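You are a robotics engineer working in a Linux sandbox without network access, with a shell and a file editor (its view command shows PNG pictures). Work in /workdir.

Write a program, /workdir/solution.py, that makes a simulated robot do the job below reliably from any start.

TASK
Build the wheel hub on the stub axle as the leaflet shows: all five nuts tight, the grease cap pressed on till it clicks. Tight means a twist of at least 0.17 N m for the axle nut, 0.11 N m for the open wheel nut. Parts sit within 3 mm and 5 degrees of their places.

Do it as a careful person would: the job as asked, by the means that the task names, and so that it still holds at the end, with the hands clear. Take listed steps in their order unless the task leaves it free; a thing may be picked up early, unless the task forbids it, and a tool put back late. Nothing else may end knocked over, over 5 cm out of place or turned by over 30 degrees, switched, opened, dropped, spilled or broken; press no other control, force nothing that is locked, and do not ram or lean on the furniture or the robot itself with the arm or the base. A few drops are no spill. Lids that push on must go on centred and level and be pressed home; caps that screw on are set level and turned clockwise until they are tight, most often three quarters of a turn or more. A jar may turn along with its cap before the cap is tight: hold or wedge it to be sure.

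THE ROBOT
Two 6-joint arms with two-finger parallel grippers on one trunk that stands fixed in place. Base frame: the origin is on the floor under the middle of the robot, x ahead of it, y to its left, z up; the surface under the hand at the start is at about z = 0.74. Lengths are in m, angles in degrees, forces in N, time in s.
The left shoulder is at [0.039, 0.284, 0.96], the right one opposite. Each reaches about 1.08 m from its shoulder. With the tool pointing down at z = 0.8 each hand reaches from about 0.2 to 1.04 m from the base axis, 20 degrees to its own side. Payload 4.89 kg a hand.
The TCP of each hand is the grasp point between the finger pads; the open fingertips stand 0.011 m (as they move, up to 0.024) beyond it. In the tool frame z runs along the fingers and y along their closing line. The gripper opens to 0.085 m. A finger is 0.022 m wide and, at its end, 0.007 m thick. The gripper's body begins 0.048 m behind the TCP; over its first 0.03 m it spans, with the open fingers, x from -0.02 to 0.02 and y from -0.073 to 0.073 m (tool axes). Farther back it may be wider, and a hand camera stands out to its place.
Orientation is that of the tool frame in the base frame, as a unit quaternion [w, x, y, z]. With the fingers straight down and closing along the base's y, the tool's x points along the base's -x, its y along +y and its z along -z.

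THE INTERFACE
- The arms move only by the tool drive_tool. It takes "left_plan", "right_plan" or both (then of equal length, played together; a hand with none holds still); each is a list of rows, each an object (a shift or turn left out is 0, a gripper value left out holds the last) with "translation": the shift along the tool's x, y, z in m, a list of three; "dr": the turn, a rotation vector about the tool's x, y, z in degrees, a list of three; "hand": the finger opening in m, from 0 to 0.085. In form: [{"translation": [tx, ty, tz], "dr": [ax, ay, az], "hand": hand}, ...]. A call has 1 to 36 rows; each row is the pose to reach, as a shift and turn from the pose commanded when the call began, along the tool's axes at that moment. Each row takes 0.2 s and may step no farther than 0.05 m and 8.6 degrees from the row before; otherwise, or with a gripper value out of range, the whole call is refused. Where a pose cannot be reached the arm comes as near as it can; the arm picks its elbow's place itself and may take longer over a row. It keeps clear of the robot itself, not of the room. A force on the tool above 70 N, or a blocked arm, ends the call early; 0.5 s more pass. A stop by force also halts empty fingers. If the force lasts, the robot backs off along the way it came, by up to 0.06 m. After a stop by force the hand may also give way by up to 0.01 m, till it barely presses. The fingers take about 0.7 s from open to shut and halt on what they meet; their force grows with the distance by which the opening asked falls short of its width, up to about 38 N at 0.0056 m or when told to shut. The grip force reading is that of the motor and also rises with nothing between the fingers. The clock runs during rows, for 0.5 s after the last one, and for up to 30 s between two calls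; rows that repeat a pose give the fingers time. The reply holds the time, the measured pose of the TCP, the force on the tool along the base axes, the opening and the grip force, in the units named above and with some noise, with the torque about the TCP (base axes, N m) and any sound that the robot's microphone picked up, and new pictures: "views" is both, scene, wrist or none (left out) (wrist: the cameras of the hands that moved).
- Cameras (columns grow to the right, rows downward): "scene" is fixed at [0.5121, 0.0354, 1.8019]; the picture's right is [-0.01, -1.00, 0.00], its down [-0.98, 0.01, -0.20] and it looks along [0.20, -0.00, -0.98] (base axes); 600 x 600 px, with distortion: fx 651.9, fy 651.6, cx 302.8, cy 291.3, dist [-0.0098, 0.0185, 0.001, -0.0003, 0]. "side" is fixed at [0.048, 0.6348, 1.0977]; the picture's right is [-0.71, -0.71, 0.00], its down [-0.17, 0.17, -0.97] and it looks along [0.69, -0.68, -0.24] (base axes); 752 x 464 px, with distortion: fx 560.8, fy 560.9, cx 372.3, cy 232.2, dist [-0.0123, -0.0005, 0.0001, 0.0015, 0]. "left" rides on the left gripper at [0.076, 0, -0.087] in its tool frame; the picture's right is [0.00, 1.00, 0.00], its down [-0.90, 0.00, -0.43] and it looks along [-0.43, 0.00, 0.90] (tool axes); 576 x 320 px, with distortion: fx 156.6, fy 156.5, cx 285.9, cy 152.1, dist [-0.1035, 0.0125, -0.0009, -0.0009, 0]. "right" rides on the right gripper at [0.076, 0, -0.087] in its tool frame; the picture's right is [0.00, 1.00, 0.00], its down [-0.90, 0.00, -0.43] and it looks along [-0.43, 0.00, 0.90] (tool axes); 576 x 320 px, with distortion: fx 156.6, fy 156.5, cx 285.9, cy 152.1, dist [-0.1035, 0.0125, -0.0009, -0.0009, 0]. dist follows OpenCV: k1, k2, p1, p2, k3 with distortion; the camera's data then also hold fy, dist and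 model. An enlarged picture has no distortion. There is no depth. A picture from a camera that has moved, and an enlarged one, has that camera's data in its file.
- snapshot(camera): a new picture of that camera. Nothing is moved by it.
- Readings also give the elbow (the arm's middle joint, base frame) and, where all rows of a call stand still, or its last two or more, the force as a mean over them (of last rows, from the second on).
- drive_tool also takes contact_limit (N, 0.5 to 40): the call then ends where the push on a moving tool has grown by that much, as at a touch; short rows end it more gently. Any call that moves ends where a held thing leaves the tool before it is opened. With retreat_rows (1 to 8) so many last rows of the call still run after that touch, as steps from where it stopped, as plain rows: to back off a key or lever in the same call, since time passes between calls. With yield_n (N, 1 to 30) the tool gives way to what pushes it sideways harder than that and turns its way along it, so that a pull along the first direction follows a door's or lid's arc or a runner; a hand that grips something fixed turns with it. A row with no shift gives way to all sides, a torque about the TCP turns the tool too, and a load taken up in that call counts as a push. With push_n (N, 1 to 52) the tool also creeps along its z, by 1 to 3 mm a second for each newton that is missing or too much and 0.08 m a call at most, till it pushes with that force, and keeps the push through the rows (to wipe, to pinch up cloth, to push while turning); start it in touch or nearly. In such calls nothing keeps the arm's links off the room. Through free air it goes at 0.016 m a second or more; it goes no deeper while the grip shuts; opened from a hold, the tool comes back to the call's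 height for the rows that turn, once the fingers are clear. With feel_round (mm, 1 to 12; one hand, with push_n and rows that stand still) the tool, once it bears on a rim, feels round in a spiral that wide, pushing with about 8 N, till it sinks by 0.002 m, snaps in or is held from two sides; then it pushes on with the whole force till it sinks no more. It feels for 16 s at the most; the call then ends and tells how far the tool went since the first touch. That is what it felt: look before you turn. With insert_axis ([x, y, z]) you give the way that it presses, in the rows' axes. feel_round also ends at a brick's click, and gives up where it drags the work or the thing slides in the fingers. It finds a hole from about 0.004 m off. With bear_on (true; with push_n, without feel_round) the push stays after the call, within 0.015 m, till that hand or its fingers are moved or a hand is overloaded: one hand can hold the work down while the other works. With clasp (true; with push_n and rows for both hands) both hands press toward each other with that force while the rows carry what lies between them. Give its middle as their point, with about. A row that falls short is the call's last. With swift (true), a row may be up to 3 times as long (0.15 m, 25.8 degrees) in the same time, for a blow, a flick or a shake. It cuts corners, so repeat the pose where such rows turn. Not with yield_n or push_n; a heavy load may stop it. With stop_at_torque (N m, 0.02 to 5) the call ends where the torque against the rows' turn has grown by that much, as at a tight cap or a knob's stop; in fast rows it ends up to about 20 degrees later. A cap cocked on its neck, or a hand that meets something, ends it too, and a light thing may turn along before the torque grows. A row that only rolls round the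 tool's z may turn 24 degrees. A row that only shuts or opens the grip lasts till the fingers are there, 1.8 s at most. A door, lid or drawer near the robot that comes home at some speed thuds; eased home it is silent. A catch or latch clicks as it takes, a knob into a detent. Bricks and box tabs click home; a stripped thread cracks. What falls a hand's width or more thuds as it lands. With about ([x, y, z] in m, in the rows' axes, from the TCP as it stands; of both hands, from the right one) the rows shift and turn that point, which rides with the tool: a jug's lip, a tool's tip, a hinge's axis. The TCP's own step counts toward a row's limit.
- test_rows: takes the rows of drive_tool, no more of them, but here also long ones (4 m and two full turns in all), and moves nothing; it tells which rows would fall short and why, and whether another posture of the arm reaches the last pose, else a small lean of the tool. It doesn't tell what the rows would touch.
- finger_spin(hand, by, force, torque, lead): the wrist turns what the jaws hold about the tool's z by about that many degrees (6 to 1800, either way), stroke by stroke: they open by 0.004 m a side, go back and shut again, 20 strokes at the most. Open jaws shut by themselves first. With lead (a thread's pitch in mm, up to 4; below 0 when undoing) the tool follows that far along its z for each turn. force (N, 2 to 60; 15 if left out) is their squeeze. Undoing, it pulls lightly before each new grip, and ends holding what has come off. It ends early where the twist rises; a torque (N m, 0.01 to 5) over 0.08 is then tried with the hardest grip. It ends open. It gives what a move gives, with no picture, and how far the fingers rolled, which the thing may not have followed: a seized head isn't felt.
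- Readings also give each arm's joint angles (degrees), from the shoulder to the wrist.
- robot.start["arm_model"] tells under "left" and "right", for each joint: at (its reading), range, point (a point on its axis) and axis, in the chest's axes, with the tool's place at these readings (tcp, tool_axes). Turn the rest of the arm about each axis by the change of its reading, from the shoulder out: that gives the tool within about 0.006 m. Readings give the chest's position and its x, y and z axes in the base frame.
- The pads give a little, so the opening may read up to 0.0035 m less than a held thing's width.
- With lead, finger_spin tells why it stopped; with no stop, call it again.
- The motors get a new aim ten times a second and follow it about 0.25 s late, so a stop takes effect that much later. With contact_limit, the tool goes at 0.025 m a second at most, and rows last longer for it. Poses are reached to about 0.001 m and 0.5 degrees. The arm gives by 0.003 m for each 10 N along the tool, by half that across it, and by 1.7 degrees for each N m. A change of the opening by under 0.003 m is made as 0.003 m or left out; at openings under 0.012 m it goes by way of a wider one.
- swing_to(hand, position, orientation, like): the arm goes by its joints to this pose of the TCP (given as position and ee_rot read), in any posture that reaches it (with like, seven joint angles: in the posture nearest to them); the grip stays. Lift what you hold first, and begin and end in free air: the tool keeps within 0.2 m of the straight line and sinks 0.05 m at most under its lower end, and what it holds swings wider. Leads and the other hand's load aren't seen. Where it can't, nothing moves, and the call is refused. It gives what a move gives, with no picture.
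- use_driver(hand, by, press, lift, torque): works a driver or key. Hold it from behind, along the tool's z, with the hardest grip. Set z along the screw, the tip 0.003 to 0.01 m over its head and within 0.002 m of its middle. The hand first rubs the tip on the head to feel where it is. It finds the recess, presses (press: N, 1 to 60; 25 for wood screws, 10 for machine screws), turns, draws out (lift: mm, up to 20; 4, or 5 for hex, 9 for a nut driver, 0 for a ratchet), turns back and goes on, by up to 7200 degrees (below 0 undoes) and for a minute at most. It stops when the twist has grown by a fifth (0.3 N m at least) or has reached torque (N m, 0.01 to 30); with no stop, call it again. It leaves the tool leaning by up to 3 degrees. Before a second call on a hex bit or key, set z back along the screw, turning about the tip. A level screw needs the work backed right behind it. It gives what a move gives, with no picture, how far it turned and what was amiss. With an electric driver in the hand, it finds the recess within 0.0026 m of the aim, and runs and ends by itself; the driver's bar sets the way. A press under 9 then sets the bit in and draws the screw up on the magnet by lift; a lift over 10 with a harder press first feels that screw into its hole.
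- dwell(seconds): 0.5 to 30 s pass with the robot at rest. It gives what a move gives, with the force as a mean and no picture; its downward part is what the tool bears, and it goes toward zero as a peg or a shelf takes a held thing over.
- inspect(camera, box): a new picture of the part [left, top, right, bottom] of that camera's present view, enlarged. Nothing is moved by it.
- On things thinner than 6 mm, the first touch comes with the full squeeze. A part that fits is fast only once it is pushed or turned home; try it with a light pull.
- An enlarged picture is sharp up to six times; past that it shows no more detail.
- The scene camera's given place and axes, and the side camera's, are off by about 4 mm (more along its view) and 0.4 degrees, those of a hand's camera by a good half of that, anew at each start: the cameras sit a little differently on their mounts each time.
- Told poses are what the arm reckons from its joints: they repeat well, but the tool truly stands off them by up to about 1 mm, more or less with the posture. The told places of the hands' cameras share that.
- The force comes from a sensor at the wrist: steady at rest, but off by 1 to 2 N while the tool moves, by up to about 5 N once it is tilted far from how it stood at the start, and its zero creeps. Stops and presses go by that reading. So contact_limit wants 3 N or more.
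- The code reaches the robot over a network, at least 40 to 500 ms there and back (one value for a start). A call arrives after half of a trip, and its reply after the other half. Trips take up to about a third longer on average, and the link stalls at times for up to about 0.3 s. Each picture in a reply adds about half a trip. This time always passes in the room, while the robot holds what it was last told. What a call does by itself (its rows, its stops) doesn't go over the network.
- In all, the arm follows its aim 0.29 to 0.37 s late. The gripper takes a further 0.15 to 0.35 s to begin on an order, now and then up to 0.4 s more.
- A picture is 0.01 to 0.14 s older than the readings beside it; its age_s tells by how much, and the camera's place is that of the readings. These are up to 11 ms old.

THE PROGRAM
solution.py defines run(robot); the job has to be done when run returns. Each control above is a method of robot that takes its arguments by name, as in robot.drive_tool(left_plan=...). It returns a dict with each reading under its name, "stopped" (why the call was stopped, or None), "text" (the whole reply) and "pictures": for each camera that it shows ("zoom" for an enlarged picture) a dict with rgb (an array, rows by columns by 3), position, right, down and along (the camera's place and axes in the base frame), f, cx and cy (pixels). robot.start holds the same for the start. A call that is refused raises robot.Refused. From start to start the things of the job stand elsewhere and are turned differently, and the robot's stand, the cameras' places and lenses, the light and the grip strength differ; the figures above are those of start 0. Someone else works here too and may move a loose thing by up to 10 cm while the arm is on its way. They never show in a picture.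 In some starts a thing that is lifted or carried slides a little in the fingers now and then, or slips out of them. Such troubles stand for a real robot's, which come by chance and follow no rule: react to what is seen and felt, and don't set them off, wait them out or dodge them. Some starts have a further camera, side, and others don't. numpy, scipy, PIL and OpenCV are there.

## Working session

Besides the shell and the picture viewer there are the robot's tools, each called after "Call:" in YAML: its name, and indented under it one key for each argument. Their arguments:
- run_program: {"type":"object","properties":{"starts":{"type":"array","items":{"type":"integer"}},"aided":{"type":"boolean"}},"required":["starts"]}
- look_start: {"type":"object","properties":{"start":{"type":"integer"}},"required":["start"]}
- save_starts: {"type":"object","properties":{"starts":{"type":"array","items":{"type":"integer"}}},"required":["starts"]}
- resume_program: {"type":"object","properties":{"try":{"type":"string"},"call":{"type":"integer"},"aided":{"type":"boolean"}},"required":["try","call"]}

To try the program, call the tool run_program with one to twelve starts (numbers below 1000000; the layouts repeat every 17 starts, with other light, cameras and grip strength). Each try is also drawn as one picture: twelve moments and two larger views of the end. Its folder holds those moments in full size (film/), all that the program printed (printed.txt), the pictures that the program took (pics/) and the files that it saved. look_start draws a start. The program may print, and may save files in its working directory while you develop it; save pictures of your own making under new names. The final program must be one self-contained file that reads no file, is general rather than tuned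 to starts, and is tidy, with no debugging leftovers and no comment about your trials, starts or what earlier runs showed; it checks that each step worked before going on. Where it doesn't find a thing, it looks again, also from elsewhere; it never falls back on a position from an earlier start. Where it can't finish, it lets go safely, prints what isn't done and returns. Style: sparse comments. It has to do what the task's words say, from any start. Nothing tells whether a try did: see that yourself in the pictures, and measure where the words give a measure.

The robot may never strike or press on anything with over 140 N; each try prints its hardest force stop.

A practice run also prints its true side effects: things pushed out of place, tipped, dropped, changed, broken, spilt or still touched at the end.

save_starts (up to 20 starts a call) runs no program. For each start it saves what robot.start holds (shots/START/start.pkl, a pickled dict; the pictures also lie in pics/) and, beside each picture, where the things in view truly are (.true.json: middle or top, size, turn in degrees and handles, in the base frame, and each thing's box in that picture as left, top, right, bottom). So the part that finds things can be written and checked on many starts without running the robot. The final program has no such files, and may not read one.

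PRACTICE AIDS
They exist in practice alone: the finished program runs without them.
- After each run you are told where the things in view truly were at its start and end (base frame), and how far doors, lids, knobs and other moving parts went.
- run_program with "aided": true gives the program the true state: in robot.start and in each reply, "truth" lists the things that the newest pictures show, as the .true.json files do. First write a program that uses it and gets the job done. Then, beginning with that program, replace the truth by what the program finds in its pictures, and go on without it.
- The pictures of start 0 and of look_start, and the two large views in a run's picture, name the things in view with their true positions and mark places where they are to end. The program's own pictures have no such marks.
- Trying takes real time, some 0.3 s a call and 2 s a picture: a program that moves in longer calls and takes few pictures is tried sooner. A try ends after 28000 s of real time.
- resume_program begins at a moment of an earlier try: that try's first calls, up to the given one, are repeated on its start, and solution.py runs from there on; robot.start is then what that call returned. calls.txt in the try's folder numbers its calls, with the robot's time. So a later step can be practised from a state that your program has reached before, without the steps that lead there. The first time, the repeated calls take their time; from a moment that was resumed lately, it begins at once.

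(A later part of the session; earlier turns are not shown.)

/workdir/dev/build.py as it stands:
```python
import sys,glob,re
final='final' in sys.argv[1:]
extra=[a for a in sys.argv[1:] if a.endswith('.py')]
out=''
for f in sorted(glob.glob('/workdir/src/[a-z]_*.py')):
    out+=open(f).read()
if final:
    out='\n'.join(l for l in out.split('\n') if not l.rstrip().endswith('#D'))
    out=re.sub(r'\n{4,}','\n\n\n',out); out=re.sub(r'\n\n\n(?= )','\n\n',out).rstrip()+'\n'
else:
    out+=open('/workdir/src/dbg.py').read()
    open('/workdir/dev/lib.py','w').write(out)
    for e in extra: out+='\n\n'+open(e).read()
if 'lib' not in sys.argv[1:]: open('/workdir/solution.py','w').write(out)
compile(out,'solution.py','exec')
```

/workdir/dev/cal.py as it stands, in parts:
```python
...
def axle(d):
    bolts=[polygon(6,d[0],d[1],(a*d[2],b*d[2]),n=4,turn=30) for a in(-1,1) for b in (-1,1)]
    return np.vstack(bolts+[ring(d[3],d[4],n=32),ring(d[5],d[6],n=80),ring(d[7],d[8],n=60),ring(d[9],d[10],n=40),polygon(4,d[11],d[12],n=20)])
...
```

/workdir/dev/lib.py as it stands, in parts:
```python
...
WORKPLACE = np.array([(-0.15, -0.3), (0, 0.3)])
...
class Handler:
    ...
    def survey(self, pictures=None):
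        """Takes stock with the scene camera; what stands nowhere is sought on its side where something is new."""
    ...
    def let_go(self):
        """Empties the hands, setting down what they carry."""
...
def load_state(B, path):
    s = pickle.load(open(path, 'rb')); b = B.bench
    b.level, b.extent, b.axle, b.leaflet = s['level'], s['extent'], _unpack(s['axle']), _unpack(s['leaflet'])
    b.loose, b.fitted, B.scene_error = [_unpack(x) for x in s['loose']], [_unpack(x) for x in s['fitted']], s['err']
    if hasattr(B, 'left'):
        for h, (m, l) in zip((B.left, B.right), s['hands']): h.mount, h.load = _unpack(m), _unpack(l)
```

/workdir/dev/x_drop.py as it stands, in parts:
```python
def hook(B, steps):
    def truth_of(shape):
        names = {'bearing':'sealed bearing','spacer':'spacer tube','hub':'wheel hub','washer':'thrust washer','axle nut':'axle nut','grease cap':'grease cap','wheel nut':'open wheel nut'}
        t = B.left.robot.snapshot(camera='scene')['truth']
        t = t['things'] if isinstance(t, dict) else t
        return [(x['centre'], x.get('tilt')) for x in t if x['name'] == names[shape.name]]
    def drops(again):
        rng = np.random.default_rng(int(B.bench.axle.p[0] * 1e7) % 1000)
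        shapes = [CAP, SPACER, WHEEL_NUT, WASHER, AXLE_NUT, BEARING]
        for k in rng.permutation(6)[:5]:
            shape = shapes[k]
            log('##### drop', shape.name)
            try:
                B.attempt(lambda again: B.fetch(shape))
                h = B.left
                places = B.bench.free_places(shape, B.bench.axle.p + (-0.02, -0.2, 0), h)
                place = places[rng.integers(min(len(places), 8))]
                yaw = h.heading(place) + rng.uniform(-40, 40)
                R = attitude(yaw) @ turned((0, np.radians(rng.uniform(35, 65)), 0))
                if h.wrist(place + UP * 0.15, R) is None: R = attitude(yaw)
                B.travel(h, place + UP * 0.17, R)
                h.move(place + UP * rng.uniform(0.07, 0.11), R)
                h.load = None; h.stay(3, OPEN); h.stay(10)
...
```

```bash
cd /workdir; cat > dev/mkres.py <<'EOF'
import sys
run,start,st,step=sys.argv[1:5]
d=f'/workdir/runs/{int(run):03d}_start{start}'
open('/workdir/dev/x_res.py','w').write(f'''
def hook(B, steps):
    import glob
    load_state(B, '{d}/state_{int(st):04d}.pkl')
    for h in (B.left, B.right):
        if h.width > 0.07 or h.load and abs(h.width - h.load.shape.width) > 0.005: h.load = None
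    n = sorted(glob.glob('{d}/view_*s0.pkl'))[0][:-5]
    for f in sorted(glob.glob(n + '*.pkl'), key=lambda f: int(f[len(n):-4]))[1:]:
        s = pickle.load(open(f, 'rb'))
        B.first_tiles.append(dict(rgb=cv2.imdecode(s['rgb'], 1), f=s['f'], cx=s['cx'], cy=s['cy'], position=s['eye'] + B.scene_error, right=s['axes'][:, 0], down=s['axes'][:, 1], along=s['axes'][:, 2]))
    B.bench.extent = np.minimum(B.bench.extent[0], B.bench.axle.p[:2] + WORKPLACE[0]), np.maximum(B.bench.extent[1], B.bench.axle.p[:2] + WORKPLACE[1])
    k = [s[0] for s in steps].index('{step}')
    pre = [('survey', lambda again: (B.let_go(), B.survey()))] if {len(sys.argv) > 5 and 'survey' in sys.argv[5:]} else []
    return pre + steps[k:k + {next((a for a in sys.argv[5:] if a.isdigit()), 99)}]
''')
EOF
python3 dev/mkres.py 15 40 341 "grease cap" survey 1 && python3 dev/build.py dev/x_res.py
```

```text
(no output)
```

Call:
resume_program:
  try: "015_start40"
  call: 344

```text
start 40: the program ran to its end; ended at 969 s after 74 calls; force stops 0; side effects: none; picture: runs/017_start40/film.png
truly, at the start (base frame, m): sealed bearing middle [0.668, 0.014, 0.747], turned 1.0 degrees; sealed bearing middle [0.785, -0.069, 0.747], turned -174.0 degrees; spacer tube middle [0.935, 0.234, 0.751], turned -112.0 degrees; wheel hub middle [0.728, 0.318, 0.766], turned -158.0 degrees; thrust washer middle [0.676, -0.171, 0.759], turned -70.0 degrees; axle nut middle [0.847, -0.026, 0.747], turned -108.0 degrees; grease cap middle [0.919, -0.1, 0.756], turned 97.0 degrees; open wheel nut middle [0.985, 0.041, 0.749], turned 129.0 degrees; open wheel nut middle [0.88, 0.038, 0.749], turned -22.0 degrees; open wheel nut middle [0.92, 0.011, 0.749], turned 15.0 degrees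; open wheel nut middle [0.701, 0.153, 0.749], turned -168.0 degrees; washer peg middle [0.676, -0.171, 0.751], turned -70.0 degrees
truly, at the end (base frame, m): sealed bearing middle [0.82, 0.15, 0.787], turned 9.0 degrees; sealed bearing middle [0.82, 0.15, 0.823], turned -171.0 degrees; spacer tube middle [0.82, 0.149, 0.805], turned -117.0 degrees; wheel hub middle [0.82, 0.15, 0.806], turned -170.0 degrees; thrust washer middle [0.82, 0.149, 0.831], turned -122.0 degrees; axle nut middle [0.82, 0.15, 0.84], turned -89.0 degrees; grease cap middle [0.82, 0.15, 0.84], turned 42.0 degrees; open wheel nut middle [0.985, 0.041, 0.749], turned 129.0 degrees; open wheel nut middle [0.751, -0.003, 0.749], turned -50.0 degrees; open wheel nut middle [0.92, 0.011, 0.749], turned 15.0 degrees; open wheel nut middle [0.662, 0.147, 0.749], turned -170.0 degrees
```

```bash
cd /workdir; cut -c1-200 runs/017_start40/log.txt | head -75
```

```text
    ===== survey
    stock peg(674,-173,738 1.00) wheel nut(920,9,738 0.96) wheel nut(985,39,738 0.95) wheel nut(750,-5,738 0.92) wheel nut(661,147,738 0.92) grease cap(656,-47,738 0.66)
    stock peg(674,-173,738 1.00) wheel nut(920,9,738 0.96) wheel nut(985,39,738 0.95) wheel nut(750,-5,738 0.92) wheel nut(661,147,738 0.92) grease cap(656,-47,738 0.66)
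    ===== grease cap
    grip <tool [655.6 -47.3 769.1] yaw 150.0 lean [ 0. -0.] m 0.00> room 16.2
[18] 858.2 L drive_ n19 h73  [655.2 -47.  886.9] yaw -30.1 [0.1 0.1] F [-0.8  0.8  0. ] T [-0.08 -0.1  -0.02] w 73.2 g 0.1 
[19] 861.8 L drive_ n14  {'contact_limit': 8} [655.4 -47.1 824.2] yaw -30.1 [0.1 0.1] F [-0.3  0.5  0.5] T [-0.06 -0.04  0.01] w 73.2 g 0.0 
    look <grease cap [655.6 -47.3 738.3] yaw -7.4 lean [-0.  -0.1] m 0.66> -> <grease cap [657.3 -46.3 770.7] yaw 180.0 lean [-0.1 -0. ] m 0.89> [0.82, 0.89]
    grip <tool [652.7 -43.8 763.6] yaw 151.3 lean [-17.3 -31.6] m 0.00> room 18.0
[21] 864.2 L drive_ n6   [655.3 -46.9 887.6] yaw -30.1 [0.1 0.1] F [-0.3  0.5  0.1] T [-0.07 -0.04 -0.03] w 73.2 g 0.1 
[22] 866.2 L drive_ n6 h77  [652.4 -43.9 889.4] yaw -28.7 [-17.3 -31.8] F [ 0.8 -2.2 -1.7] T [0.21 0.01 0.1 ] w 77.2 g 0.0 
[23] 869.7 L drive_ n14  {'contact_limit': 8} [652.3 -43.7 824.5] yaw -28.7 [-17.3 -31.7] F [ 0.5 -2.1 -1. ] T [0.21 0.04 0.14] w 77.2 g 0.0 
    look <grease cap [657.3 -46.3 770.7] yaw 180.0 lean [-0.1 -0. ] m 0.89> -> <grease cap [657.4 -46.2 770.6] yaw -176.5 lean [-0.2 -0.1] m 0.80> [0.54, 0.8, 0.25, 0.48]
[25] 871.5 L drive_ n2 h77  [653.1 -43.4 824.5] yaw -30.5 [-18.3 -31.1] F [ 0.4 -2.  -1.2] T [ 0.21 -0.01  0.12] w 77.2 g 0.1 
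[26] 875.0 L drive_ n14  {'contact_limit': 8} [653.2 -43.5 763.3] yaw -30.5 [-18.3 -31.1] F [ 0.3 -2.1 -1. ] T [0.24 0.02 0.15] w 77.2 g 0.0 
[27] 877.2 L drive_ n1 h0  [652.9 -43.7 763.6] yaw -30.7 [-18.5 -30.9] F [ 0.4 -1.8 -1.2] T [0.18 0.   0.12] w 59.5 g 41.5 
[28] 878.1 L drive_ n1   [652.9 -43.7 763.6] yaw -30.7 [-18.5 -30.9] F [ 0.4 -1.8 -1.2] T [ 0.18 -0.02  0.13] w 59.5 g 41.4 
[29] 879.9 L drive_ n5   [652.7 -43.8 814.3] yaw -30.7 [-18.5 -30.9] F [ 0.6 -2.1 -2. ] T [0.18 0.01 0.1 ] w 59.5 g 41.7 
[30] 884.7 L drive_ n20   [659.3 -50.6 824.1] yaw -100.1 [53.2 -9.4] F [0.4 1.1 0.9] T [-0.22  0.09 -0.03] w 59.5 g 41.2 
[31] 886.5 L drive_ n5  {'contact_limit': 8} [659.3 -50.8 808.1] yaw -100.1 [53.1 -9.4] F [0.1 1.1 1.7] T [-0.3   0.11 -0.03] w 59.5 g 41.3 
[32] 889.4 L drive_ n13  {'contact_limit': 5} [659.5 -50.8 773.2] yaw -100.1 [53.2 -9.4] F [0.5 1.4 2.1] T [-0.26  0.08 -0.05] w 59.5 g 41.6 stopped in row 11 (left hand): CONTACT
[33] 890.7 L drive_ n1 h72  [659.5 -50.8 773.2] yaw -100.1 [53.2 -9.4] F [0.4 1.2 1.8] T [-0.3   0.1  -0.04] w 72.5 g 0.1 
    grip <tool [662.  -36.8 774.1] yaw 79.9 lean [-35.4   6.3] m 0.00> room 18.0
[34] 893.3 L drive_ n9   [659.4 -50.5 885.8] yaw -100.1 [53.2 -9.4] F [0.2 1.4 0.5] T [-0.18  0.09 -0.06] w 72.5 g 0.1 
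[35] 896.7 L drive_ n13 h77  [662.4 -36.8 889.5] yaw -100.1 [-35.4   6.5] F [-1.2 -1.4 -1.4] T [ 0.04 -0.13  0.07] w 77.2 g 0.1 
[36] 899.2 L drive_ n9  {'contact_limit': 8} [662.3 -36.8 852.3] yaw -100.1 [-35.3   6.6] F [-0.8 -1.  -0.8] T [ 0.03 -0.09  0.05] w 77.2 g 0.1 
    look <grease cap [658.3 -57.7 768.3] yaw 169.8 lean [ 88.5 -15.8] m 0.80> -> <grease cap [659.7 -58.2 769.3] yaw -94.1 lean [ 88.7 -15.3] m 0.93> [0.38, 0.36, 0.93]
[38] 900.9 L drive_ n2 h77  [663.5 -37.2 853.8] yaw -99.6 [-35.8   5.9] F [-1.2 -1.  -1.3] T [-0.02 -0.12  0.11] w 77.2 g 0.1 
[39] 905.0 L drive_ n17  {'contact_limit': 8} [663.5 -36.9 775.4] yaw -99.6 [-35.9   6. ] F [-1.3 -1.5 -0.9] T [ 0.09 -0.14  0.12] w 77.2 g 0.2 
[40] 907.2 L drive_ n1 h0  [663.5 -36.8 775.6] yaw -99.6 [-35.6   6. ] F [-1.2 -1.2 -0.8] T [ 0.07 -0.15  0.09] w 58.7 g 40.6 
[41] 908.1 L drive_ n1   [663.5 -36.8 775.6] yaw -99.6 [-35.6   6. ] F [-1.1 -1.2 -0.8] T [ 0.08 -0.14  0.08] w 58.7 g 40.6 
[42] 909.9 L drive_ n5   [663.3 -37.4 824.7] yaw -99.6 [-35.6   6. ] F [-1.2 -1.3 -1.9] T [ 0.02 -0.15  0.05] w 58.7 g 40.8 
[43] 913.3 L drive_ n13   [660.  -48.  811.5] yaw -100.3 [53.1 -9.9] F [0.2 1.4 1. ] T [-0.25  0.11 -0.03] w 58.7 g 40.8 
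[44] 915.0 L drive_ n5  {'contact_limit': 8} [660.2 -47.9 794.3] yaw -100.3 [53.1 -9.9] F [0.8 1.2 1.4] T [-0.26  0.15  0.05] w 58.7 g 41.1 
[45] 918.0 L drive_ n13  {'contact_limit': 5} [659.6 -48.3 758.9] yaw -100.5 [53.1 -9.8] F [0.6 1.1 1.8] T [-0.19  0.13 -0.02] w 58.7 g 40.6 stopped in row 12 (left hand): CONTACT
[46] 919.3 L drive_ n1 h72  [659.7 -48.2 758.9] yaw -99.7 [53.2 -9.3] F [0.6 1.  1.6] T [-0.24  0.13 -0.03] w 72.0 g 0.0 
    grip <tool [660.7 -42.1 769.1] yaw 150.0 lean [ 0. -0.] m 0.00> room 16.2
[47] 922.1 L drive_ n10   [659.3 -47.4 887. ] yaw -99.8 [53.  -9.5] F [0.6 0.9 0.8] T [-0.14  0.11  0.01] w 72.0 g 0.0 
[48] 926.2 L drive_ n17 h73  [660.5 -42.1 887.7] yaw -29.9 [ 0.1 -0.1] F [-0.2  0.6 -0.2] T [-0.07 -0.03 -0.02] w 72.0 g 0.0 
[49] 929.8 L drive_ n14  {'contact_limit': 8} [660.7 -41.6 823.6] yaw -29.9 [ 0.1 -0.1] F [0.3 0.4 0.6] T [-0.02  0.04  0.  ] w 72.0 g 0.0 
    look <grease cap [660.7 -42.1 738.2] yaw 79.5 lean [-0. -0.] m 0.93> -> <grease cap [660.7 -43.3 739.8] yaw 0.0 lean [-0.1 -0.1] m 0.89> [0.89, 0.68]
[51] 931.3 L drive_ n2 h73  [660.4 -43.2 825.8] yaw -29.9 [ 0.1 -0.1] F [-0.1  0.8  0.1] T [-0.13  0.01 -0.05] w 72.0 g 0.1 
[52] 934.7 L drive_ n13  {'contact_limit': 8} [660.5 -43.4 770.8] yaw -29.9 [ 0.1 -0.1] F [-0.2  0.5  0.5] T [-0.07 -0.03 -0.02] w 72.0 g 0.1 
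[53] 936.8 L drive_ n1 h0  [660.5 -43.5 770.9] yaw -29.9 [ 0.1 -0.1] F [-0.2  0.5  0.5] T [-0.02  0.01 -0.03] w 59.5 g 41.7 
[54] 937.8 L drive_ n1   [660.5 -43.5 770.9] yaw -29.9 [ 0.1 -0.1] F [-0.1  0.6  0.5] T [-0.07 -0.02 -0.03] w 59.5 g 41.8 
[55] 940.6 L drive_ n10   [660.6 -43.6 894.2] yaw -29.9 [ 0.1 -0.1] F [ 0.   0.5 -0.2] T [-0.09  0.02 -0.02] w 59.5 g 41.3 
[56] 942.9 L drive_ n8   [819.8 150.7 894.4] yaw -10.4 [ 0.1 -0.4] F [-0.5  0.2 -0.3] T [-0.02 -0.06 -0.03] w 59.5 g 41.5 
    load <grease cap [ 0.  -0.1 31.1] yaw 150.1 lean [ 0.2 -0. ] m 0.89> -> <grease cap [ 0.1 -0.1 31.2] yaw 150.1 lean [ 0.2 -0. ] m 0.82>
[58] 944.6 L drive_ n3  {'contact_limit': 8} [819.8 150.5 886.3] yaw -10.4 [ 0.1 -0.4] F [-0.2  0.5  0.2] T [-0.07 -0.01 -0.02] w 59.5 g 41.3 
[59] 946.1 L drive_ n4  {'contact_limit': 8} [820.4 149.7 881.8] yaw -10.4 [-0.1  0.1] F [0.  0.4 0.2] T [-0.06  0.   -0.02] w 59.5 g 41.6 
[60] 950.1 L drive_ n18  {'contact_limit': 6} [820.3 149.8 856.1] yaw -10.4 [-0.1  0.1] F [-0.5  0.3  1.5] T [-0.02 -0.08 -0.01] w 59.5 g 41.8 stopped in row 17 (left hand): CONTACT
    lowered <grease cap [820.1 149.7 824.9] yaw 19.4 lean [-0.3  0.1] m 0.82> off [-0.22  0.17] lowest 86.5
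[61] 951.5 L drive_ n1 h72  [820.3 149.9 856.1] yaw -10.4 [-0.1  0.1] F [-0.4  0.4  0.6] T [-0.01 -0.08  0.  ] w 72.5 g 0.1 
[62] 953.1 L drive_ n4   [819.6 149.5 890.2] yaw -10.4 [-0.1  0.1] F [-0.1  0.4 -0.6] T [-0.03 -0.01 -0.04] w 72.5 g 0.0 
[63] 954.2 L drive_ n2   [819.6 149.5 890. ] yaw -10.4 [ 0.6 -0.2] F [-0.1  0.3 -0.6] T [-0.04  0.01 -0.02] w 72.5 g 0.2 
[64] 956.2 L drive_ n1 h0  [819.6 149.5 890. ] yaw -10.4 [ 0.6 -0.2] F [-0.3  0.3 -0.4] T [-0.04 -0.02 -0.01] w 0.0 g 33.7 
[65] 957.1 L drive_ n1   [819.6 149.5 890. ] yaw -10.4 [ 0.6 -0.2] F [-0.3  0.4 -0.4] T [-0.06  0.01 -0.02] w 0.0 g 34.0 
[66] 959.5 L drive_ n9  {'contact_limit': 5} [820.2 149.6 879.8] yaw -10.4 [ 0.6 -0.1] F [-0.8  0.1  1.6] T [-0.02 -0.06 -0.03] w 0.0 g 34.0 stopped in row 9 (left hand): CONTACT
[67] 961.8 L drive_ n8  {'push_n': 15} [820.  149.5 878.5] yaw -10.4 [ 0.6 -0.2] F [-2.6  1.  12.8] T [-0.04  0.11  0.  ] w 0.0 g 32.0 heard: snap
[68] 963.2 L drive_ n3   [820.6 150.1 895.7] yaw -10.4 [ 0.6 -0.2] F [-0.4  0.5 -0.6] T [-0.05 -0.03 -0.04] w 0.0 g 33.7 
[69] 964.6 L drive_ n2 h85  [820.8 149.4 903.6] yaw -10.4 [-0.1  0. ] F [-0.3  0.8 -0.4] T [-0.09 -0.05 -0.02] w 85.3 g 0.1 
    spindle <grease cap [820.4 149.9 823.8] yaw 0.3 lean [-0.2 -0.2] m 0.94> off [-0.01  0.34  1.57]
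[71] 969.3 L drive_ n18 h85  [ 320.2  548.9 1000.1] yaw -0.2 [-0.1  0.2] F [0.4 0.3 0. ] T [-0.03  0.05 -0.01] w 85.3 g 0.1 
```

View /workdir/runs/017_start40/film.png

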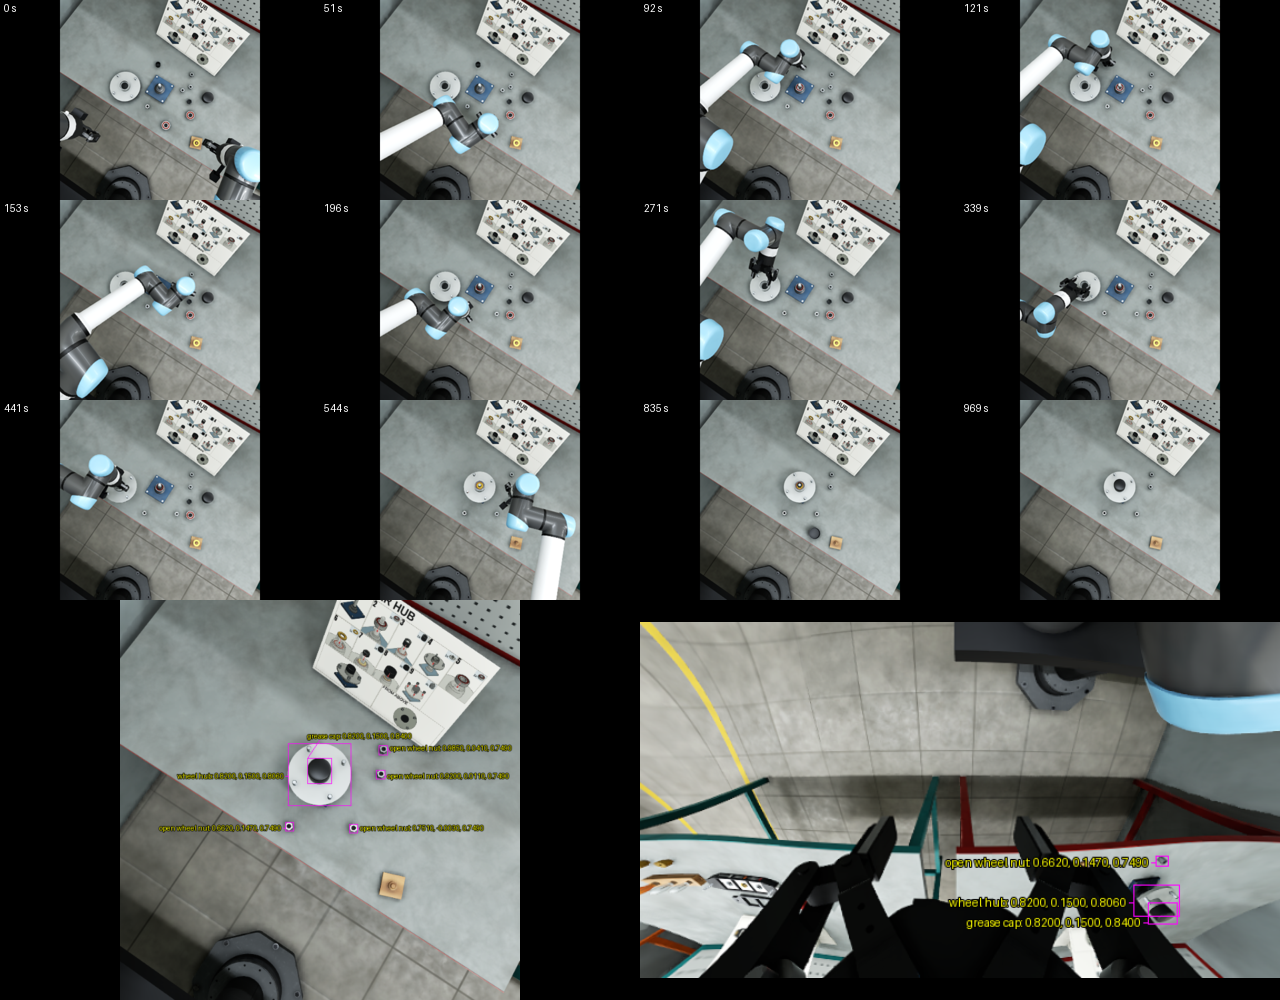

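```bash
cd /workdir; python3 dev/build.py
```

```text
(no output)
```

Call:
run_program:
  starts: [41,42,43,44,45,46,47,48,49,50,51,52]

```text
start 41: the program ran to its end; ended at 1417 s after 387 calls; force stops 0; side effects: none; picture: runs/018_start41/film.png
truly, at the start (base frame, m): sealed bearing middle [0.815, 0.211, 0.747], turned 76.0 degrees; sealed bearing middle [0.748, -0.088, 0.747], turned 128.0 degrees; spacer tube middle [0.712, -0.222, 0.751], turned 111.0 degrees; wheel hub middle [0.65, 0.344, 0.766], turned 88.0 degrees; thrust washer middle [0.613, -0.275, 0.759], turned -101.0 degrees; axle nut middle [0.854, 0.052, 0.747], turned -109.0 degrees; grease cap middle [0.926, -0.259, 0.756], turned 87.0 degrees; open wheel nut middle [0.747, 0.196, 0.749], turned 72.0 degrees; open wheel nut middle [0.548, -0.065, 0.749], turned 148.0 degrees; open wheel nut middle [0.587, -0.018, 0.749], turned 59.0 degrees; open wheel nut middle [0.621, -0.171, 0.749], turned 29.0 degrees; washer peg middle [0.613, -0.275, 0.751], turned -101.0 degrees
truly, at the end (base frame, m): sealed bearing middle [0.72, 0.1, 0.787], turned 68.0 degrees; sealed bearing middle [0.72, 0.1, 0.823], turned 126.0 degrees; spacer tube middle [0.72, 0.1, 0.805], turned 119.0 degrees; wheel hub middle [0.72, 0.1, 0.806], turned 61.0 degrees; thrust washer middle [0.72, 0.099, 0.831], turned -120.0 degrees; axle nut middle [0.72, 0.1, 0.84], turned -151.0 degrees; grease cap middle [0.72, 0.1, 0.84], turned 92.0 degrees; open wheel nut middle [0.653, 0.081, 0.813], turned 47.0 degrees; open wheel nut middle [0.74, 0.033, 0.813], turned 77.0 degrees; open wheel nut middle [0.788, 0.119, 0.813], turned 108.0 degrees; open wheel nut middle [0.701,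 0.167, 0.813], turned 18.0 degrees
setback: the wheel nut is not where it was seen

start 42: the program ran to its end; ended at 1575 s after 416 calls; force stops 0; side effects: none; picture: runs/018_start42/film.png
truly, at the start (base frame, m): sealed bearing middle [0.653, -0.013, 0.747], turned 37.0 degrees; sealed bearing middle [0.923, 0.186, 0.747], turned 43.0 degrees; spacer tube middle [0.864, 0.075, 0.751], turned 177.0 degrees; wheel hub middle [0.725, 0.403, 0.766], turned -78.0 degrees; thrust washer middle [0.673, -0.112, 0.759], turned -99.0 degrees; axle nut middle [0.761, 0.058, 0.747], turned 5.0 degrees; grease cap middle [0.945, -0.17, 0.756], turned 33.0 degrees; open wheel nut middle [1.008, 0.214, 0.749], turned 87.0 degrees; open wheel nut middle [0.775, 0.139, 0.749], turned -130.0 degrees; open wheel nut middle [0.927, 0.313, 0.749], turned 153.0 degrees; open wheel nut middle [0.977, 0.105, 0.749], turned 46.0 degrees; washer peg middle [0.673, -0.112, 0.751], turned -99.0 degrees
truly, at the end (base frame, m): sealed bearing middle [0.82, 0.25, 0.787], turned 45.0 degrees; sealed bearing middle [0.82, 0.25, 0.823], turned 38.0 degrees; spacer tube middle [0.82, 0.25, 0.805], turned 177.0 degrees; wheel hub middle [0.82, 0.25, 0.806], turned -108.0 degrees; thrust washer middle [0.819, 0.25, 0.831], turned -108.0 degrees; axle nut middle [0.82, 0.25, 0.84], turned -25.0 degrees; grease cap middle [0.82, 0.25, 0.84], turned 56.0 degrees; open wheel nut middle [0.852, 0.188, 0.813], turned 89.0 degrees; open wheel nut middle [0.758, 0.218, 0.813], turned -61.0 degrees; open wheel nut middle [0.883, 0.282, 0.813], turned 180.0 degrees; open wheel nut middle [0.788, 0.312, 0.813], turned -31.0 degrees

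start 43: the program ran to its end; ended at 1531 s after 408 calls; force stops 0; side effects: none; picture: runs/018_start43/film.png
truly, at the start (base frame, m): sealed bearing middle [0.651, -0.113, 0.747], turned -54.0 degrees; sealed bearing middle [0.729, -0.059, 0.747], turned -85.0 degrees; spacer tube middle [0.828, 0.056, 0.751], turned -89.0 degrees; wheel hub middle [0.685, 0.317, 0.766], turned 175.0 degrees; thrust washer middle [0.748, -0.144, 0.759], turned -94.0 degrees; axle nut middle [0.62, 0.187, 0.747], turned 118.0 degrees; grease cap middle [0.815, -0.063, 0.756], turned 174.0 degrees; open wheel nut middle [0.61, 0.075, 0.749], turned -161.0 degrees; open wheel nut middle [0.613, 0.128, 0.749], turned -143.0 degrees; open wheel nut middle [0.764, -0.278, 0.749], turned 92.0 degrees; open wheel nut middle [0.628, -0.193, 0.749], turned -43.0 degrees; washer peg middle [0.748, -0.144, 0.751], turned -94.0 degrees
truly, at the end (base frame, m): sealed bearing middle [0.72, 0.1, 0.787], turned -42.0 degrees; sealed bearing middle [0.72, 0.1, 0.823], turned -71.0 degrees; spacer tube middle [0.72, 0.1, 0.805], turned -111.0 degrees; wheel hub middle [0.721, 0.1, 0.806], turned 146.0 degrees; thrust washer middle [0.721, 0.1, 0.831], turned -128.0 degrees; axle nut middle [0.72, 0.1, 0.84], turned 79.0 degrees; grease cap middle [0.721, 0.1, 0.84], turned -173.0 degrees; open wheel nut middle [0.789, 0.113, 0.813], turned -137.0 degrees; open wheel nut middle [0.652, 0.087, 0.813], turned -77.0 degrees; open wheel nut middle [0.734, 0.031, 0.813], turned 12.0 degrees; open wheel nut middle [0.708, 0.169, 0.813], turned -109.0 degrees

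start 44: the program ran to its end; ended at 1422 s after 392 calls; force stops 0; side effects: none; picture: runs/018_start44/film.png
truly, at the start (base frame, m): sealed bearing middle [0.899, -0.13, 0.747], turned 52.0 degrees; sealed bearing middle [0.791, 0.081, 0.747], turned -62.0 degrees; spacer tube middle [0.606, 0.304, 0.751], turned -5.0 degrees; wheel hub middle [0.796, 0.452, 0.766], turned -175.0 degrees; thrust washer middle [0.573, -0.133, 0.759], turned -128.0 degrees; axle nut middle [0.662, 0.011, 0.747], turned -158.0 degrees; grease cap middle [0.981, -0.013, 0.756], turned 20.0 degrees; open wheel nut middle [0.566, 0.239, 0.749], turned 55.0 degrees; open wheel nut middle [0.63, 0.117, 0.749], turned -103.0 degrees; open wheel nut middle [0.674, 0.076, 0.749], turned -21.0 degrees; open wheel nut middle [0.671, -0.087, 0.749], turned 63.0 degrees; washer peg middle [0.573, -0.133, 0.751], turned -128.0 degrees
truly, at the end (base frame, m): sealed bearing middle [0.72, 0.25, 0.823], turned 63.0 degrees; sealed bearing middle [0.72, 0.25, 0.787], turned -58.0 degrees; spacer tube middle [0.72, 0.25, 0.805], turned -15.0 degrees; wheel hub middle [0.72, 0.25, 0.806], turned 158.0 degrees; thrust washer middle [0.719, 0.25, 0.831], turned 162.0 degrees; axle nut middle [0.72, 0.25, 0.84], turned 153.0 degrees; grease cap middle [0.72, 0.25, 0.84], turned -4.0 degrees; open wheel nut middle [0.748, 0.185, 0.813], turned 25.0 degrees; open wheel nut middle [0.785, 0.277, 0.813], turned -65.0 degrees; open wheel nut middle [0.693, 0.314, 0.813], turned -36.0 degrees; open wheel nut middle [0.656, 0.223, 0.813], turned 114.0 degrees
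setback: the bearing slipped out of the fingers

start 45: the program ran to its end; ended at 1628 s after 422 calls; force stops 0; side effects: none; picture: runs/018_start45/film.png
truly, at the start (base frame, m): sealed bearing middle [0.838, -0.256, 0.747], turned 176.0 degrees; sealed bearing middle [0.654, 0.043, 0.747], turned -109.0 degrees; spacer tube middle [1.025, -0.146, 0.751], turned 54.0 degrees; wheel hub middle [0.817, 0.223, 0.766], turned 65.0 degrees; thrust washer middle [0.657, -0.28, 0.759], turned -122.0 degrees; axle nut middle [0.717, -0.126, 0.747], turned 104.0 degrees; grease cap middle [0.676, -0.033, 0.756], turned 88.0 degrees; open wheel nut middle [0.808, -0.051, 0.749], turned -108.0 degrees; open wheel nut middle [0.89, -0.12, 0.749], turned 41.0 degrees; open wheel nut middle [0.901, -0.221, 0.749], turned 12.0 degrees; open wheel nut middle [0.589, -0.211, 0.749], turned -97.0 degrees; washer peg middle [0.657, -0.28, 0.751], turned -122.0 degrees
truly, at the end (base frame, m): sealed bearing middle [0.77, 0.1, 0.823], turned 180.0 degrees; sealed bearing middle [0.77, 0.1, 0.787], turned -106.0 degrees; spacer tube middle [0.77, 0.1, 0.805], turned 53.0 degrees; wheel hub middle [0.771, 0.1, 0.806], turned 47.0 degrees; thrust washer middle [0.769, 0.1, 0.831], turned -124.0 degrees; axle nut middle [0.77, 0.1, 0.84], turned 82.0 degrees; grease cap middle [0.771, 0.1, 0.84], turned 92.0 degrees; open wheel nut middle [0.701, 0.097, 0.813], turned -26.0 degrees; open wheel nut middle [0.768, 0.17, 0.813], turned 3.0 degrees; open wheel nut middle [0.773, 0.03, 0.813], turned -56.0 degrees; open wheel nut middle [0.841, 0.103, 0.813], turned -86.0 degrees
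setback: the spacer does not come to rest on the table

start 46: the program ran to its end; ended at 1418 s after 349 calls; force stops 0; side effects: none; picture: runs/018_start46/film.png
truly, at the start (base frame, m): sealed bearing middle [0.914, 0.24, 0.747], turned 113.0 degrees; sealed bearing middle [0.776, 0.006, 0.747], turned -105.0 degrees; spacer tube middle [0.613, 0.292, 0.751], turned 38.0 degrees; wheel hub middle [0.832, 0.393, 0.766], turned -171.0 degrees; thrust washer middle [0.768, -0.079, 0.759], turned -89.0 degrees; axle nut middle [0.686, -0.057, 0.747], turned -97.0 degrees; grease cap middle [0.797, -0.222, 0.756], turned 100.0 degrees; open wheel nut middle [0.846, 0.083, 0.749], turned -134.0 degrees; open wheel nut middle [0.683, 0.038, 0.749], turned -118.0 degrees; open wheel nut middle [0.624, 0.1, 0.749], turned -149.0 degrees; open wheel nut middle [0.903, -0.119, 0.749], turned -113.0 degrees; washer peg middle [0.768, -0.079, 0.751], turned -89.0 degrees
truly, at the end (base frame, m): sealed bearing middle [0.77, 0.2, 0.787], turned 115.0 degrees; sealed bearing middle [0.77, 0.2, 0.823], turned -104.0 degrees; spacer tube middle [0.77, 0.2, 0.805], turned 26.0 degrees; wheel hub middle [0.77, 0.199, 0.806], turned 167.0 degrees; thrust washer middle [0.77, 0.2, 0.831], turned -9.0 degrees; axle nut middle [0.77, 0.2, 0.84], turned -143.0 degrees; grease cap middle [0.77, 0.199, 0.84], turned 109.0 degrees; open wheel nut middle [0.829, 0.237, 0.813], turned 123.0 degrees; open wheel nut middle [0.808, 0.14, 0.813], turned -146.0 degrees; open wheel nut middle [0.733, 0.259, 0.813], turned -146.0 degrees; open wheel nut middle [0.711, 0.162, 0.813], turned -56.0 degrees

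start 47: the program ran to its end; ended at 1774 s after 570 calls; force stops 0; side effects: none; picture: runs/018_start47/film.png
truly, at the start (base frame, m): sealed bearing middle [0.567, -0.028, 0.747], turned 81.0 degrees; sealed bearing middle [0.887, -0.04, 0.747], turned 99.0 degrees; spacer tube middle [0.835, 0.132, 0.751], turned -117.0 degrees; wheel hub middle [0.602, 0.153, 0.766], turned 122.0 degrees; thrust washer middle [0.568, -0.15, 0.759], turned -83.0 degrees; axle nut middle [0.76, 0.014, 0.747], turned -14.0 degrees; grease cap middle [0.72, -0.3, 0.756], turned -134.0 degrees; open wheel nut middle [0.685, -0.162, 0.749], turned -122.0 degrees; open wheel nut middle [0.862, 0.056, 0.749], turned -92.0 degrees; open wheel nut middle [0.639, -0.018, 0.749], turned 102.0 degrees; open wheel nut middle [0.851, -0.138, 0.749], turned 19.0 degrees; washer peg middle [0.568, -0.15, 0.751], turned -83.0 degrees
truly, at the end (base frame, m): sealed bearing middle [0.72, 0.15, 0.787], turned 94.0 degrees; sealed bearing middle [0.72, 0.15, 0.823], turned 100.0 degrees; spacer tube middle [0.72, 0.15, 0.805], turned -110.0 degrees; wheel hub middle [0.721, 0.15, 0.806], turned 107.0 degrees; thrust washer middle [0.72, 0.15, 0.831], turned -133.0 degrees; axle nut middle [0.72, 0.15, 0.84], turned -47.0 degrees; grease cap middle [0.721, 0.15, 0.84], turned -116.0 degrees; open wheel nut middle [0.754, 0.211, 0.813], turned -148.0 degrees; open wheel nut middle [0.782, 0.116, 0.813], turned -114.0 degrees; open wheel nut middle [0.659, 0.183, 0.813], turned 123.0 degrees; open wheel nut middle [0.687, 0.088, 0.813], turned 153.0 degrees
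setback: the bearing slipped out of the fingers
setback: the wheel nut slipped out of the fingers
setback: the wheel nut slipped out of the fingers
setback: the wheel nut slipped out of the fingers

start 48: the program ran to its end; ended at 1689 s after 549 calls; force stops 0; side effects: none; picture: runs/018_start48/film.png
truly, at the start (base frame, m): sealed bearing middle [0.787, -0.142, 0.747], turned -62.0 degrees; sealed bearing middle [0.897, 0.046, 0.747], turned -113.0 degrees; spacer tube middle [0.899, 0.193, 0.751], turned 132.0 degrees; wheel hub middle [0.849, 0.46, 0.766], turned -57.0 degrees; thrust washer middle [0.655, -0.176, 0.759], turned -82.0 degrees; axle nut middle [0.745, -0.244, 0.747], turned 139.0 degrees; grease cap middle [0.717, 0.029, 0.756], turned 5.0 degrees; open wheel nut middle [0.9, -0.25, 0.749], turned -90.0 degrees; open wheel nut middle [0.678, 0.229, 0.749], turned -151.0 degrees; open wheel nut middle [0.703, -0.105, 0.749], turned -28.0 degrees; open wheel nut middle [0.851, -0.063, 0.749], turned 174.0 degrees; washer peg middle [0.655, -0.176, 0.751], turned -82.0 degrees
truly, at the end (base frame, m): sealed bearing middle [0.77, 0.15, 0.823], turned -44.0 degrees; sealed bearing middle [0.77, 0.15, 0.787], turned -117.0 degrees; spacer tube middle [0.77, 0.15, 0.805], turned 125.0 degrees; wheel hub middle [0.77, 0.149, 0.806], turned -94.0 degrees; thrust washer middle [0.77, 0.15, 0.831], turned -117.0 degrees; axle nut middle [0.77, 0.15, 0.84], turned 89.0 degrees; grease cap middle [0.77, 0.149, 0.84], turned 0.0 degrees; open wheel nut middle [0.718, 0.104, 0.813], turned -48.0 degrees; open wheel nut middle [0.816, 0.097, 0.813], turned 163.0 degrees; open wheel nut middle [0.724, 0.202,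 0.813], turned 41.0 degrees; open wheel nut middle [0.823, 0.195, 0.813], turned -107.0 degrees
setback: the bearing is not where it was seen
setback: the wheel nut slipped out of the fingers
setback: the wheel nut slipped out of the fingers

start 49: the program ran to its end; ended at 1522 s after 416 calls; force stops 0; side effects: none; picture: runs/018_start49/film.png
truly, at the start (base frame, m): sealed bearing middle [0.737, -0.095, 0.747], turned -13.0 degrees; sealed bearing middle [0.629, -0.081, 0.747], turned 3.0 degrees; spacer tube middle [0.726, -0.337, 0.751], turned 112.0 degrees; wheel hub middle [0.668, 0.229, 0.766], turned 24.0 degrees; thrust washer middle [0.651, -0.259, 0.759], turned -87.0 degrees; axle nut middle [0.535, -0.116, 0.747], turned -17.0 degrees; grease cap middle [0.886, -0.155, 0.756], turned -102.0 degrees; open wheel nut middle [0.768, -0.16, 0.749], turned 39.0 degrees; open wheel nut middle [0.62, -0.33, 0.749], turned -43.0 degrees; open wheel nut middle [0.552, -0.351, 0.749], turned -134.0 degrees; open wheel nut middle [0.796, -0.269, 0.749], turned -81.0 degrees; washer peg middle [0.651, -0.259, 0.751], turned -87.0 degrees
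truly, at the end (base frame, m): sealed bearing middle [0.72, 0.05, 0.787], turned -6.0 degrees; sealed bearing middle [0.72, 0.05, 0.823], turned -24.0 degrees; spacer tube middle [0.72, 0.05, 0.805], turned 115.0 degrees; wheel hub middle [0.72, 0.05, 0.806], turned 1.0 degrees; thrust washer middle [0.72, 0.049, 0.831], turned -26.0 degrees; axle nut middle [0.72, 0.05, 0.84], turned -34.0 degrees; grease cap middle [0.72, 0.05, 0.84], turned -90.0 degrees; open wheel nut middle [0.771, 0.001, 0.813], turned 48.0 degrees; open wheel nut middle [0.769, 0.1, 0.813], turned -42.0 degrees; open wheel nut middle [0.67, 0.098, 0.813], turned 168.0 degrees; open wheel nut middle [0.672, -0.001, 0.813], turned 17.0 degrees

start 50: the program ran to its end; ended at 1668 s after 461 calls; force stops 0; side effects: none; picture: runs/018_start50/film.png
truly, at the start (base frame, m): sealed bearing middle [0.702, 0.138, 0.747], turned 37.0 degrees; sealed bearing middle [1.0, -0.069, 0.747], turned 96.0 degrees; spacer tube middle [0.75, 0.206, 0.751], turned 96.0 degrees; wheel hub middle [0.899, 0.395, 0.766], turned -114.0 degrees; thrust washer middle [0.758, -0.196, 0.759], turned -72.0 degrees; axle nut middle [0.81, -0.038, 0.747], turned 177.0 degrees; grease cap middle [0.866, -0.243, 0.756], turned -42.0 degrees; open wheel nut middle [0.734, -0.28, 0.749], turned 78.0 degrees; open wheel nut middle [0.701, -0.025, 0.749], turned -101.0 degrees; open wheel nut middle [0.988, 0.01, 0.749], turned -12.0 degrees; open wheel nut middle [0.907, -0.087, 0.749], turned -18.0 degrees; washer peg middle [0.758, -0.196, 0.751], turned -72.0 degrees
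truly, at the end (base frame, m): sealed bearing middle [0.82, 0.1, 0.787], turned 30.0 degrees; sealed bearing middle [0.82, 0.1, 0.823], turned 93.0 degrees; spacer tube middle [0.82, 0.1, 0.805], turned 96.0 degrees; wheel hub middle [0.82, 0.1, 0.806], turned -142.0 degrees; thrust washer middle [0.82, 0.1, 0.831], turned -33.0 degrees; axle nut middle [0.82, 0.1, 0.84], turned -159.0 degrees; grease cap middle [0.82, 0.1, 0.84], turned -47.0 degrees; open wheel nut middle [0.751, 0.109, 0.813], turned 84.0 degrees; open wheel nut middle [0.89, 0.091, 0.813], turned -95.0 degrees; open wheel nut middle [0.812, 0.031, 0.813], turned -65.0 degrees; open wheel nut middle [0.829, 0.169, 0.813], turned -127.0 degrees
setback: the wheel nut slipped out of the fingers

start 51: the program ran to its end; ended at 1573 s after 427 calls; force stops 0; side effects: none; picture: runs/018_start51/film.png
truly, at the start (base frame, m): sealed bearing middle [0.645, -0.131, 0.747], turned -77.0 degrees; sealed bearing middle [0.553, -0.16, 0.747], turned 85.0 degrees; spacer tube middle [0.641, -0.058, 0.751], turned 158.0 degrees; wheel hub middle [0.659, 0.341, 0.766], turned -17.0 degrees; thrust washer middle [0.675, -0.215, 0.759], turned -114.0 degrees; axle nut middle [0.764, -0.02, 0.747], turned -126.0 degrees; grease cap middle [0.857, -0.003, 0.756], turned 91.0 degrees; open wheel nut middle [0.732, -0.076, 0.749], turned 72.0 degrees; open wheel nut middle [0.793, 0.194, 0.749], turned -164.0 degrees; open wheel nut middle [0.651, 0.006, 0.749], turned -173.0 degrees; open wheel nut middle [0.774, -0.18, 0.749], turned 67.0 degrees; washer peg middle [0.675, -0.215, 0.751], turned -114.0 degrees
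truly, at the end (base frame, m): sealed bearing middle [0.72, 0.1, 0.787], turned -66.0 degrees; sealed bearing middle [0.72, 0.1, 0.823], turned 96.0 degrees; spacer tube middle [0.72, 0.1, 0.805], turned 164.0 degrees; wheel hub middle [0.72, 0.1, 0.806], turned -45.0 degrees; thrust washer middle [0.72, 0.099, 0.831], turned -130.0 degrees; axle nut middle [0.72, 0.1, 0.84], turned -163.0 degrees; grease cap middle [0.72, 0.1, 0.84], turned 96.0 degrees; open wheel nut middle [0.79, 0.099, 0.813], turned 92.0 degrees; open wheel nut middle [0.65, 0.1, 0.813], turned -89.0 degrees; open wheel nut middle [0.721, 0.17, 0.813], turned 120.0 degrees; open wheel nut middle [0.72, 0.03, 0.813], turned 1.0 degrees
setback: the axle nut is not where it was seen

start 52: the program ran to its end; ended at 1422 s after 384 calls; force stops 0; side effects: none; picture: runs/018_start52/film.png
truly, at the start (base frame, m): sealed bearing middle [0.912, 0.01, 0.747], turned 24.0 degrees; sealed bearing middle [0.714, -0.118, 0.747], turned -31.0 degrees; spacer tube middle [0.738, 0.166, 0.751], turned -47.0 degrees; wheel hub middle [0.866, 0.425, 0.766], turned 151.0 degrees; thrust washer middle [0.721, -0.26, 0.759], turned -78.0 degrees; axle nut middle [0.78, -0.006, 0.747], turned 125.0 degrees; grease cap middle [0.659, 0.041, 0.756], turned -9.0 degrees; open wheel nut middle [0.826, 0.275, 0.749], turned -155.0 degrees; open wheel nut middle [0.683, 0.196, 0.749], turned -5.0 degrees; open wheel nut middle [0.881, -0.118, 0.749], turned 7.0 degrees; open wheel nut middle [0.806, -0.116, 0.749], turned -9.0 degrees; washer peg middle [0.721, -0.26, 0.751], turned -78.0 degrees
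truly, at the end (base frame, m): sealed bearing middle [0.82, 0.1, 0.823], turned 28.0 degrees; sealed bearing middle [0.82, 0.1, 0.787], turned -17.0 degrees; spacer tube middle [0.82, 0.1, 0.805], turned -58.0 degrees; wheel hub middle [0.82, 0.1, 0.806], turned 115.0 degrees; thrust washer middle [0.82, 0.1, 0.831], turned -24.0 degrees; axle nut middle [0.82, 0.1, 0.84], turned 86.0 degrees; grease cap middle [0.82, 0.1, 0.84], turned -4.0 degrees; open wheel nut middle [0.886, 0.076, 0.813], turned -168.0 degrees; open wheel nut middle [0.755, 0.123, 0.813], turned 12.0 degrees; open wheel nut middle [0.797, 0.034, 0.813], turned -78.0 degrees; open wheel nut middle [0.844, 0.166, 0.813], turned 102.0 degrees
```

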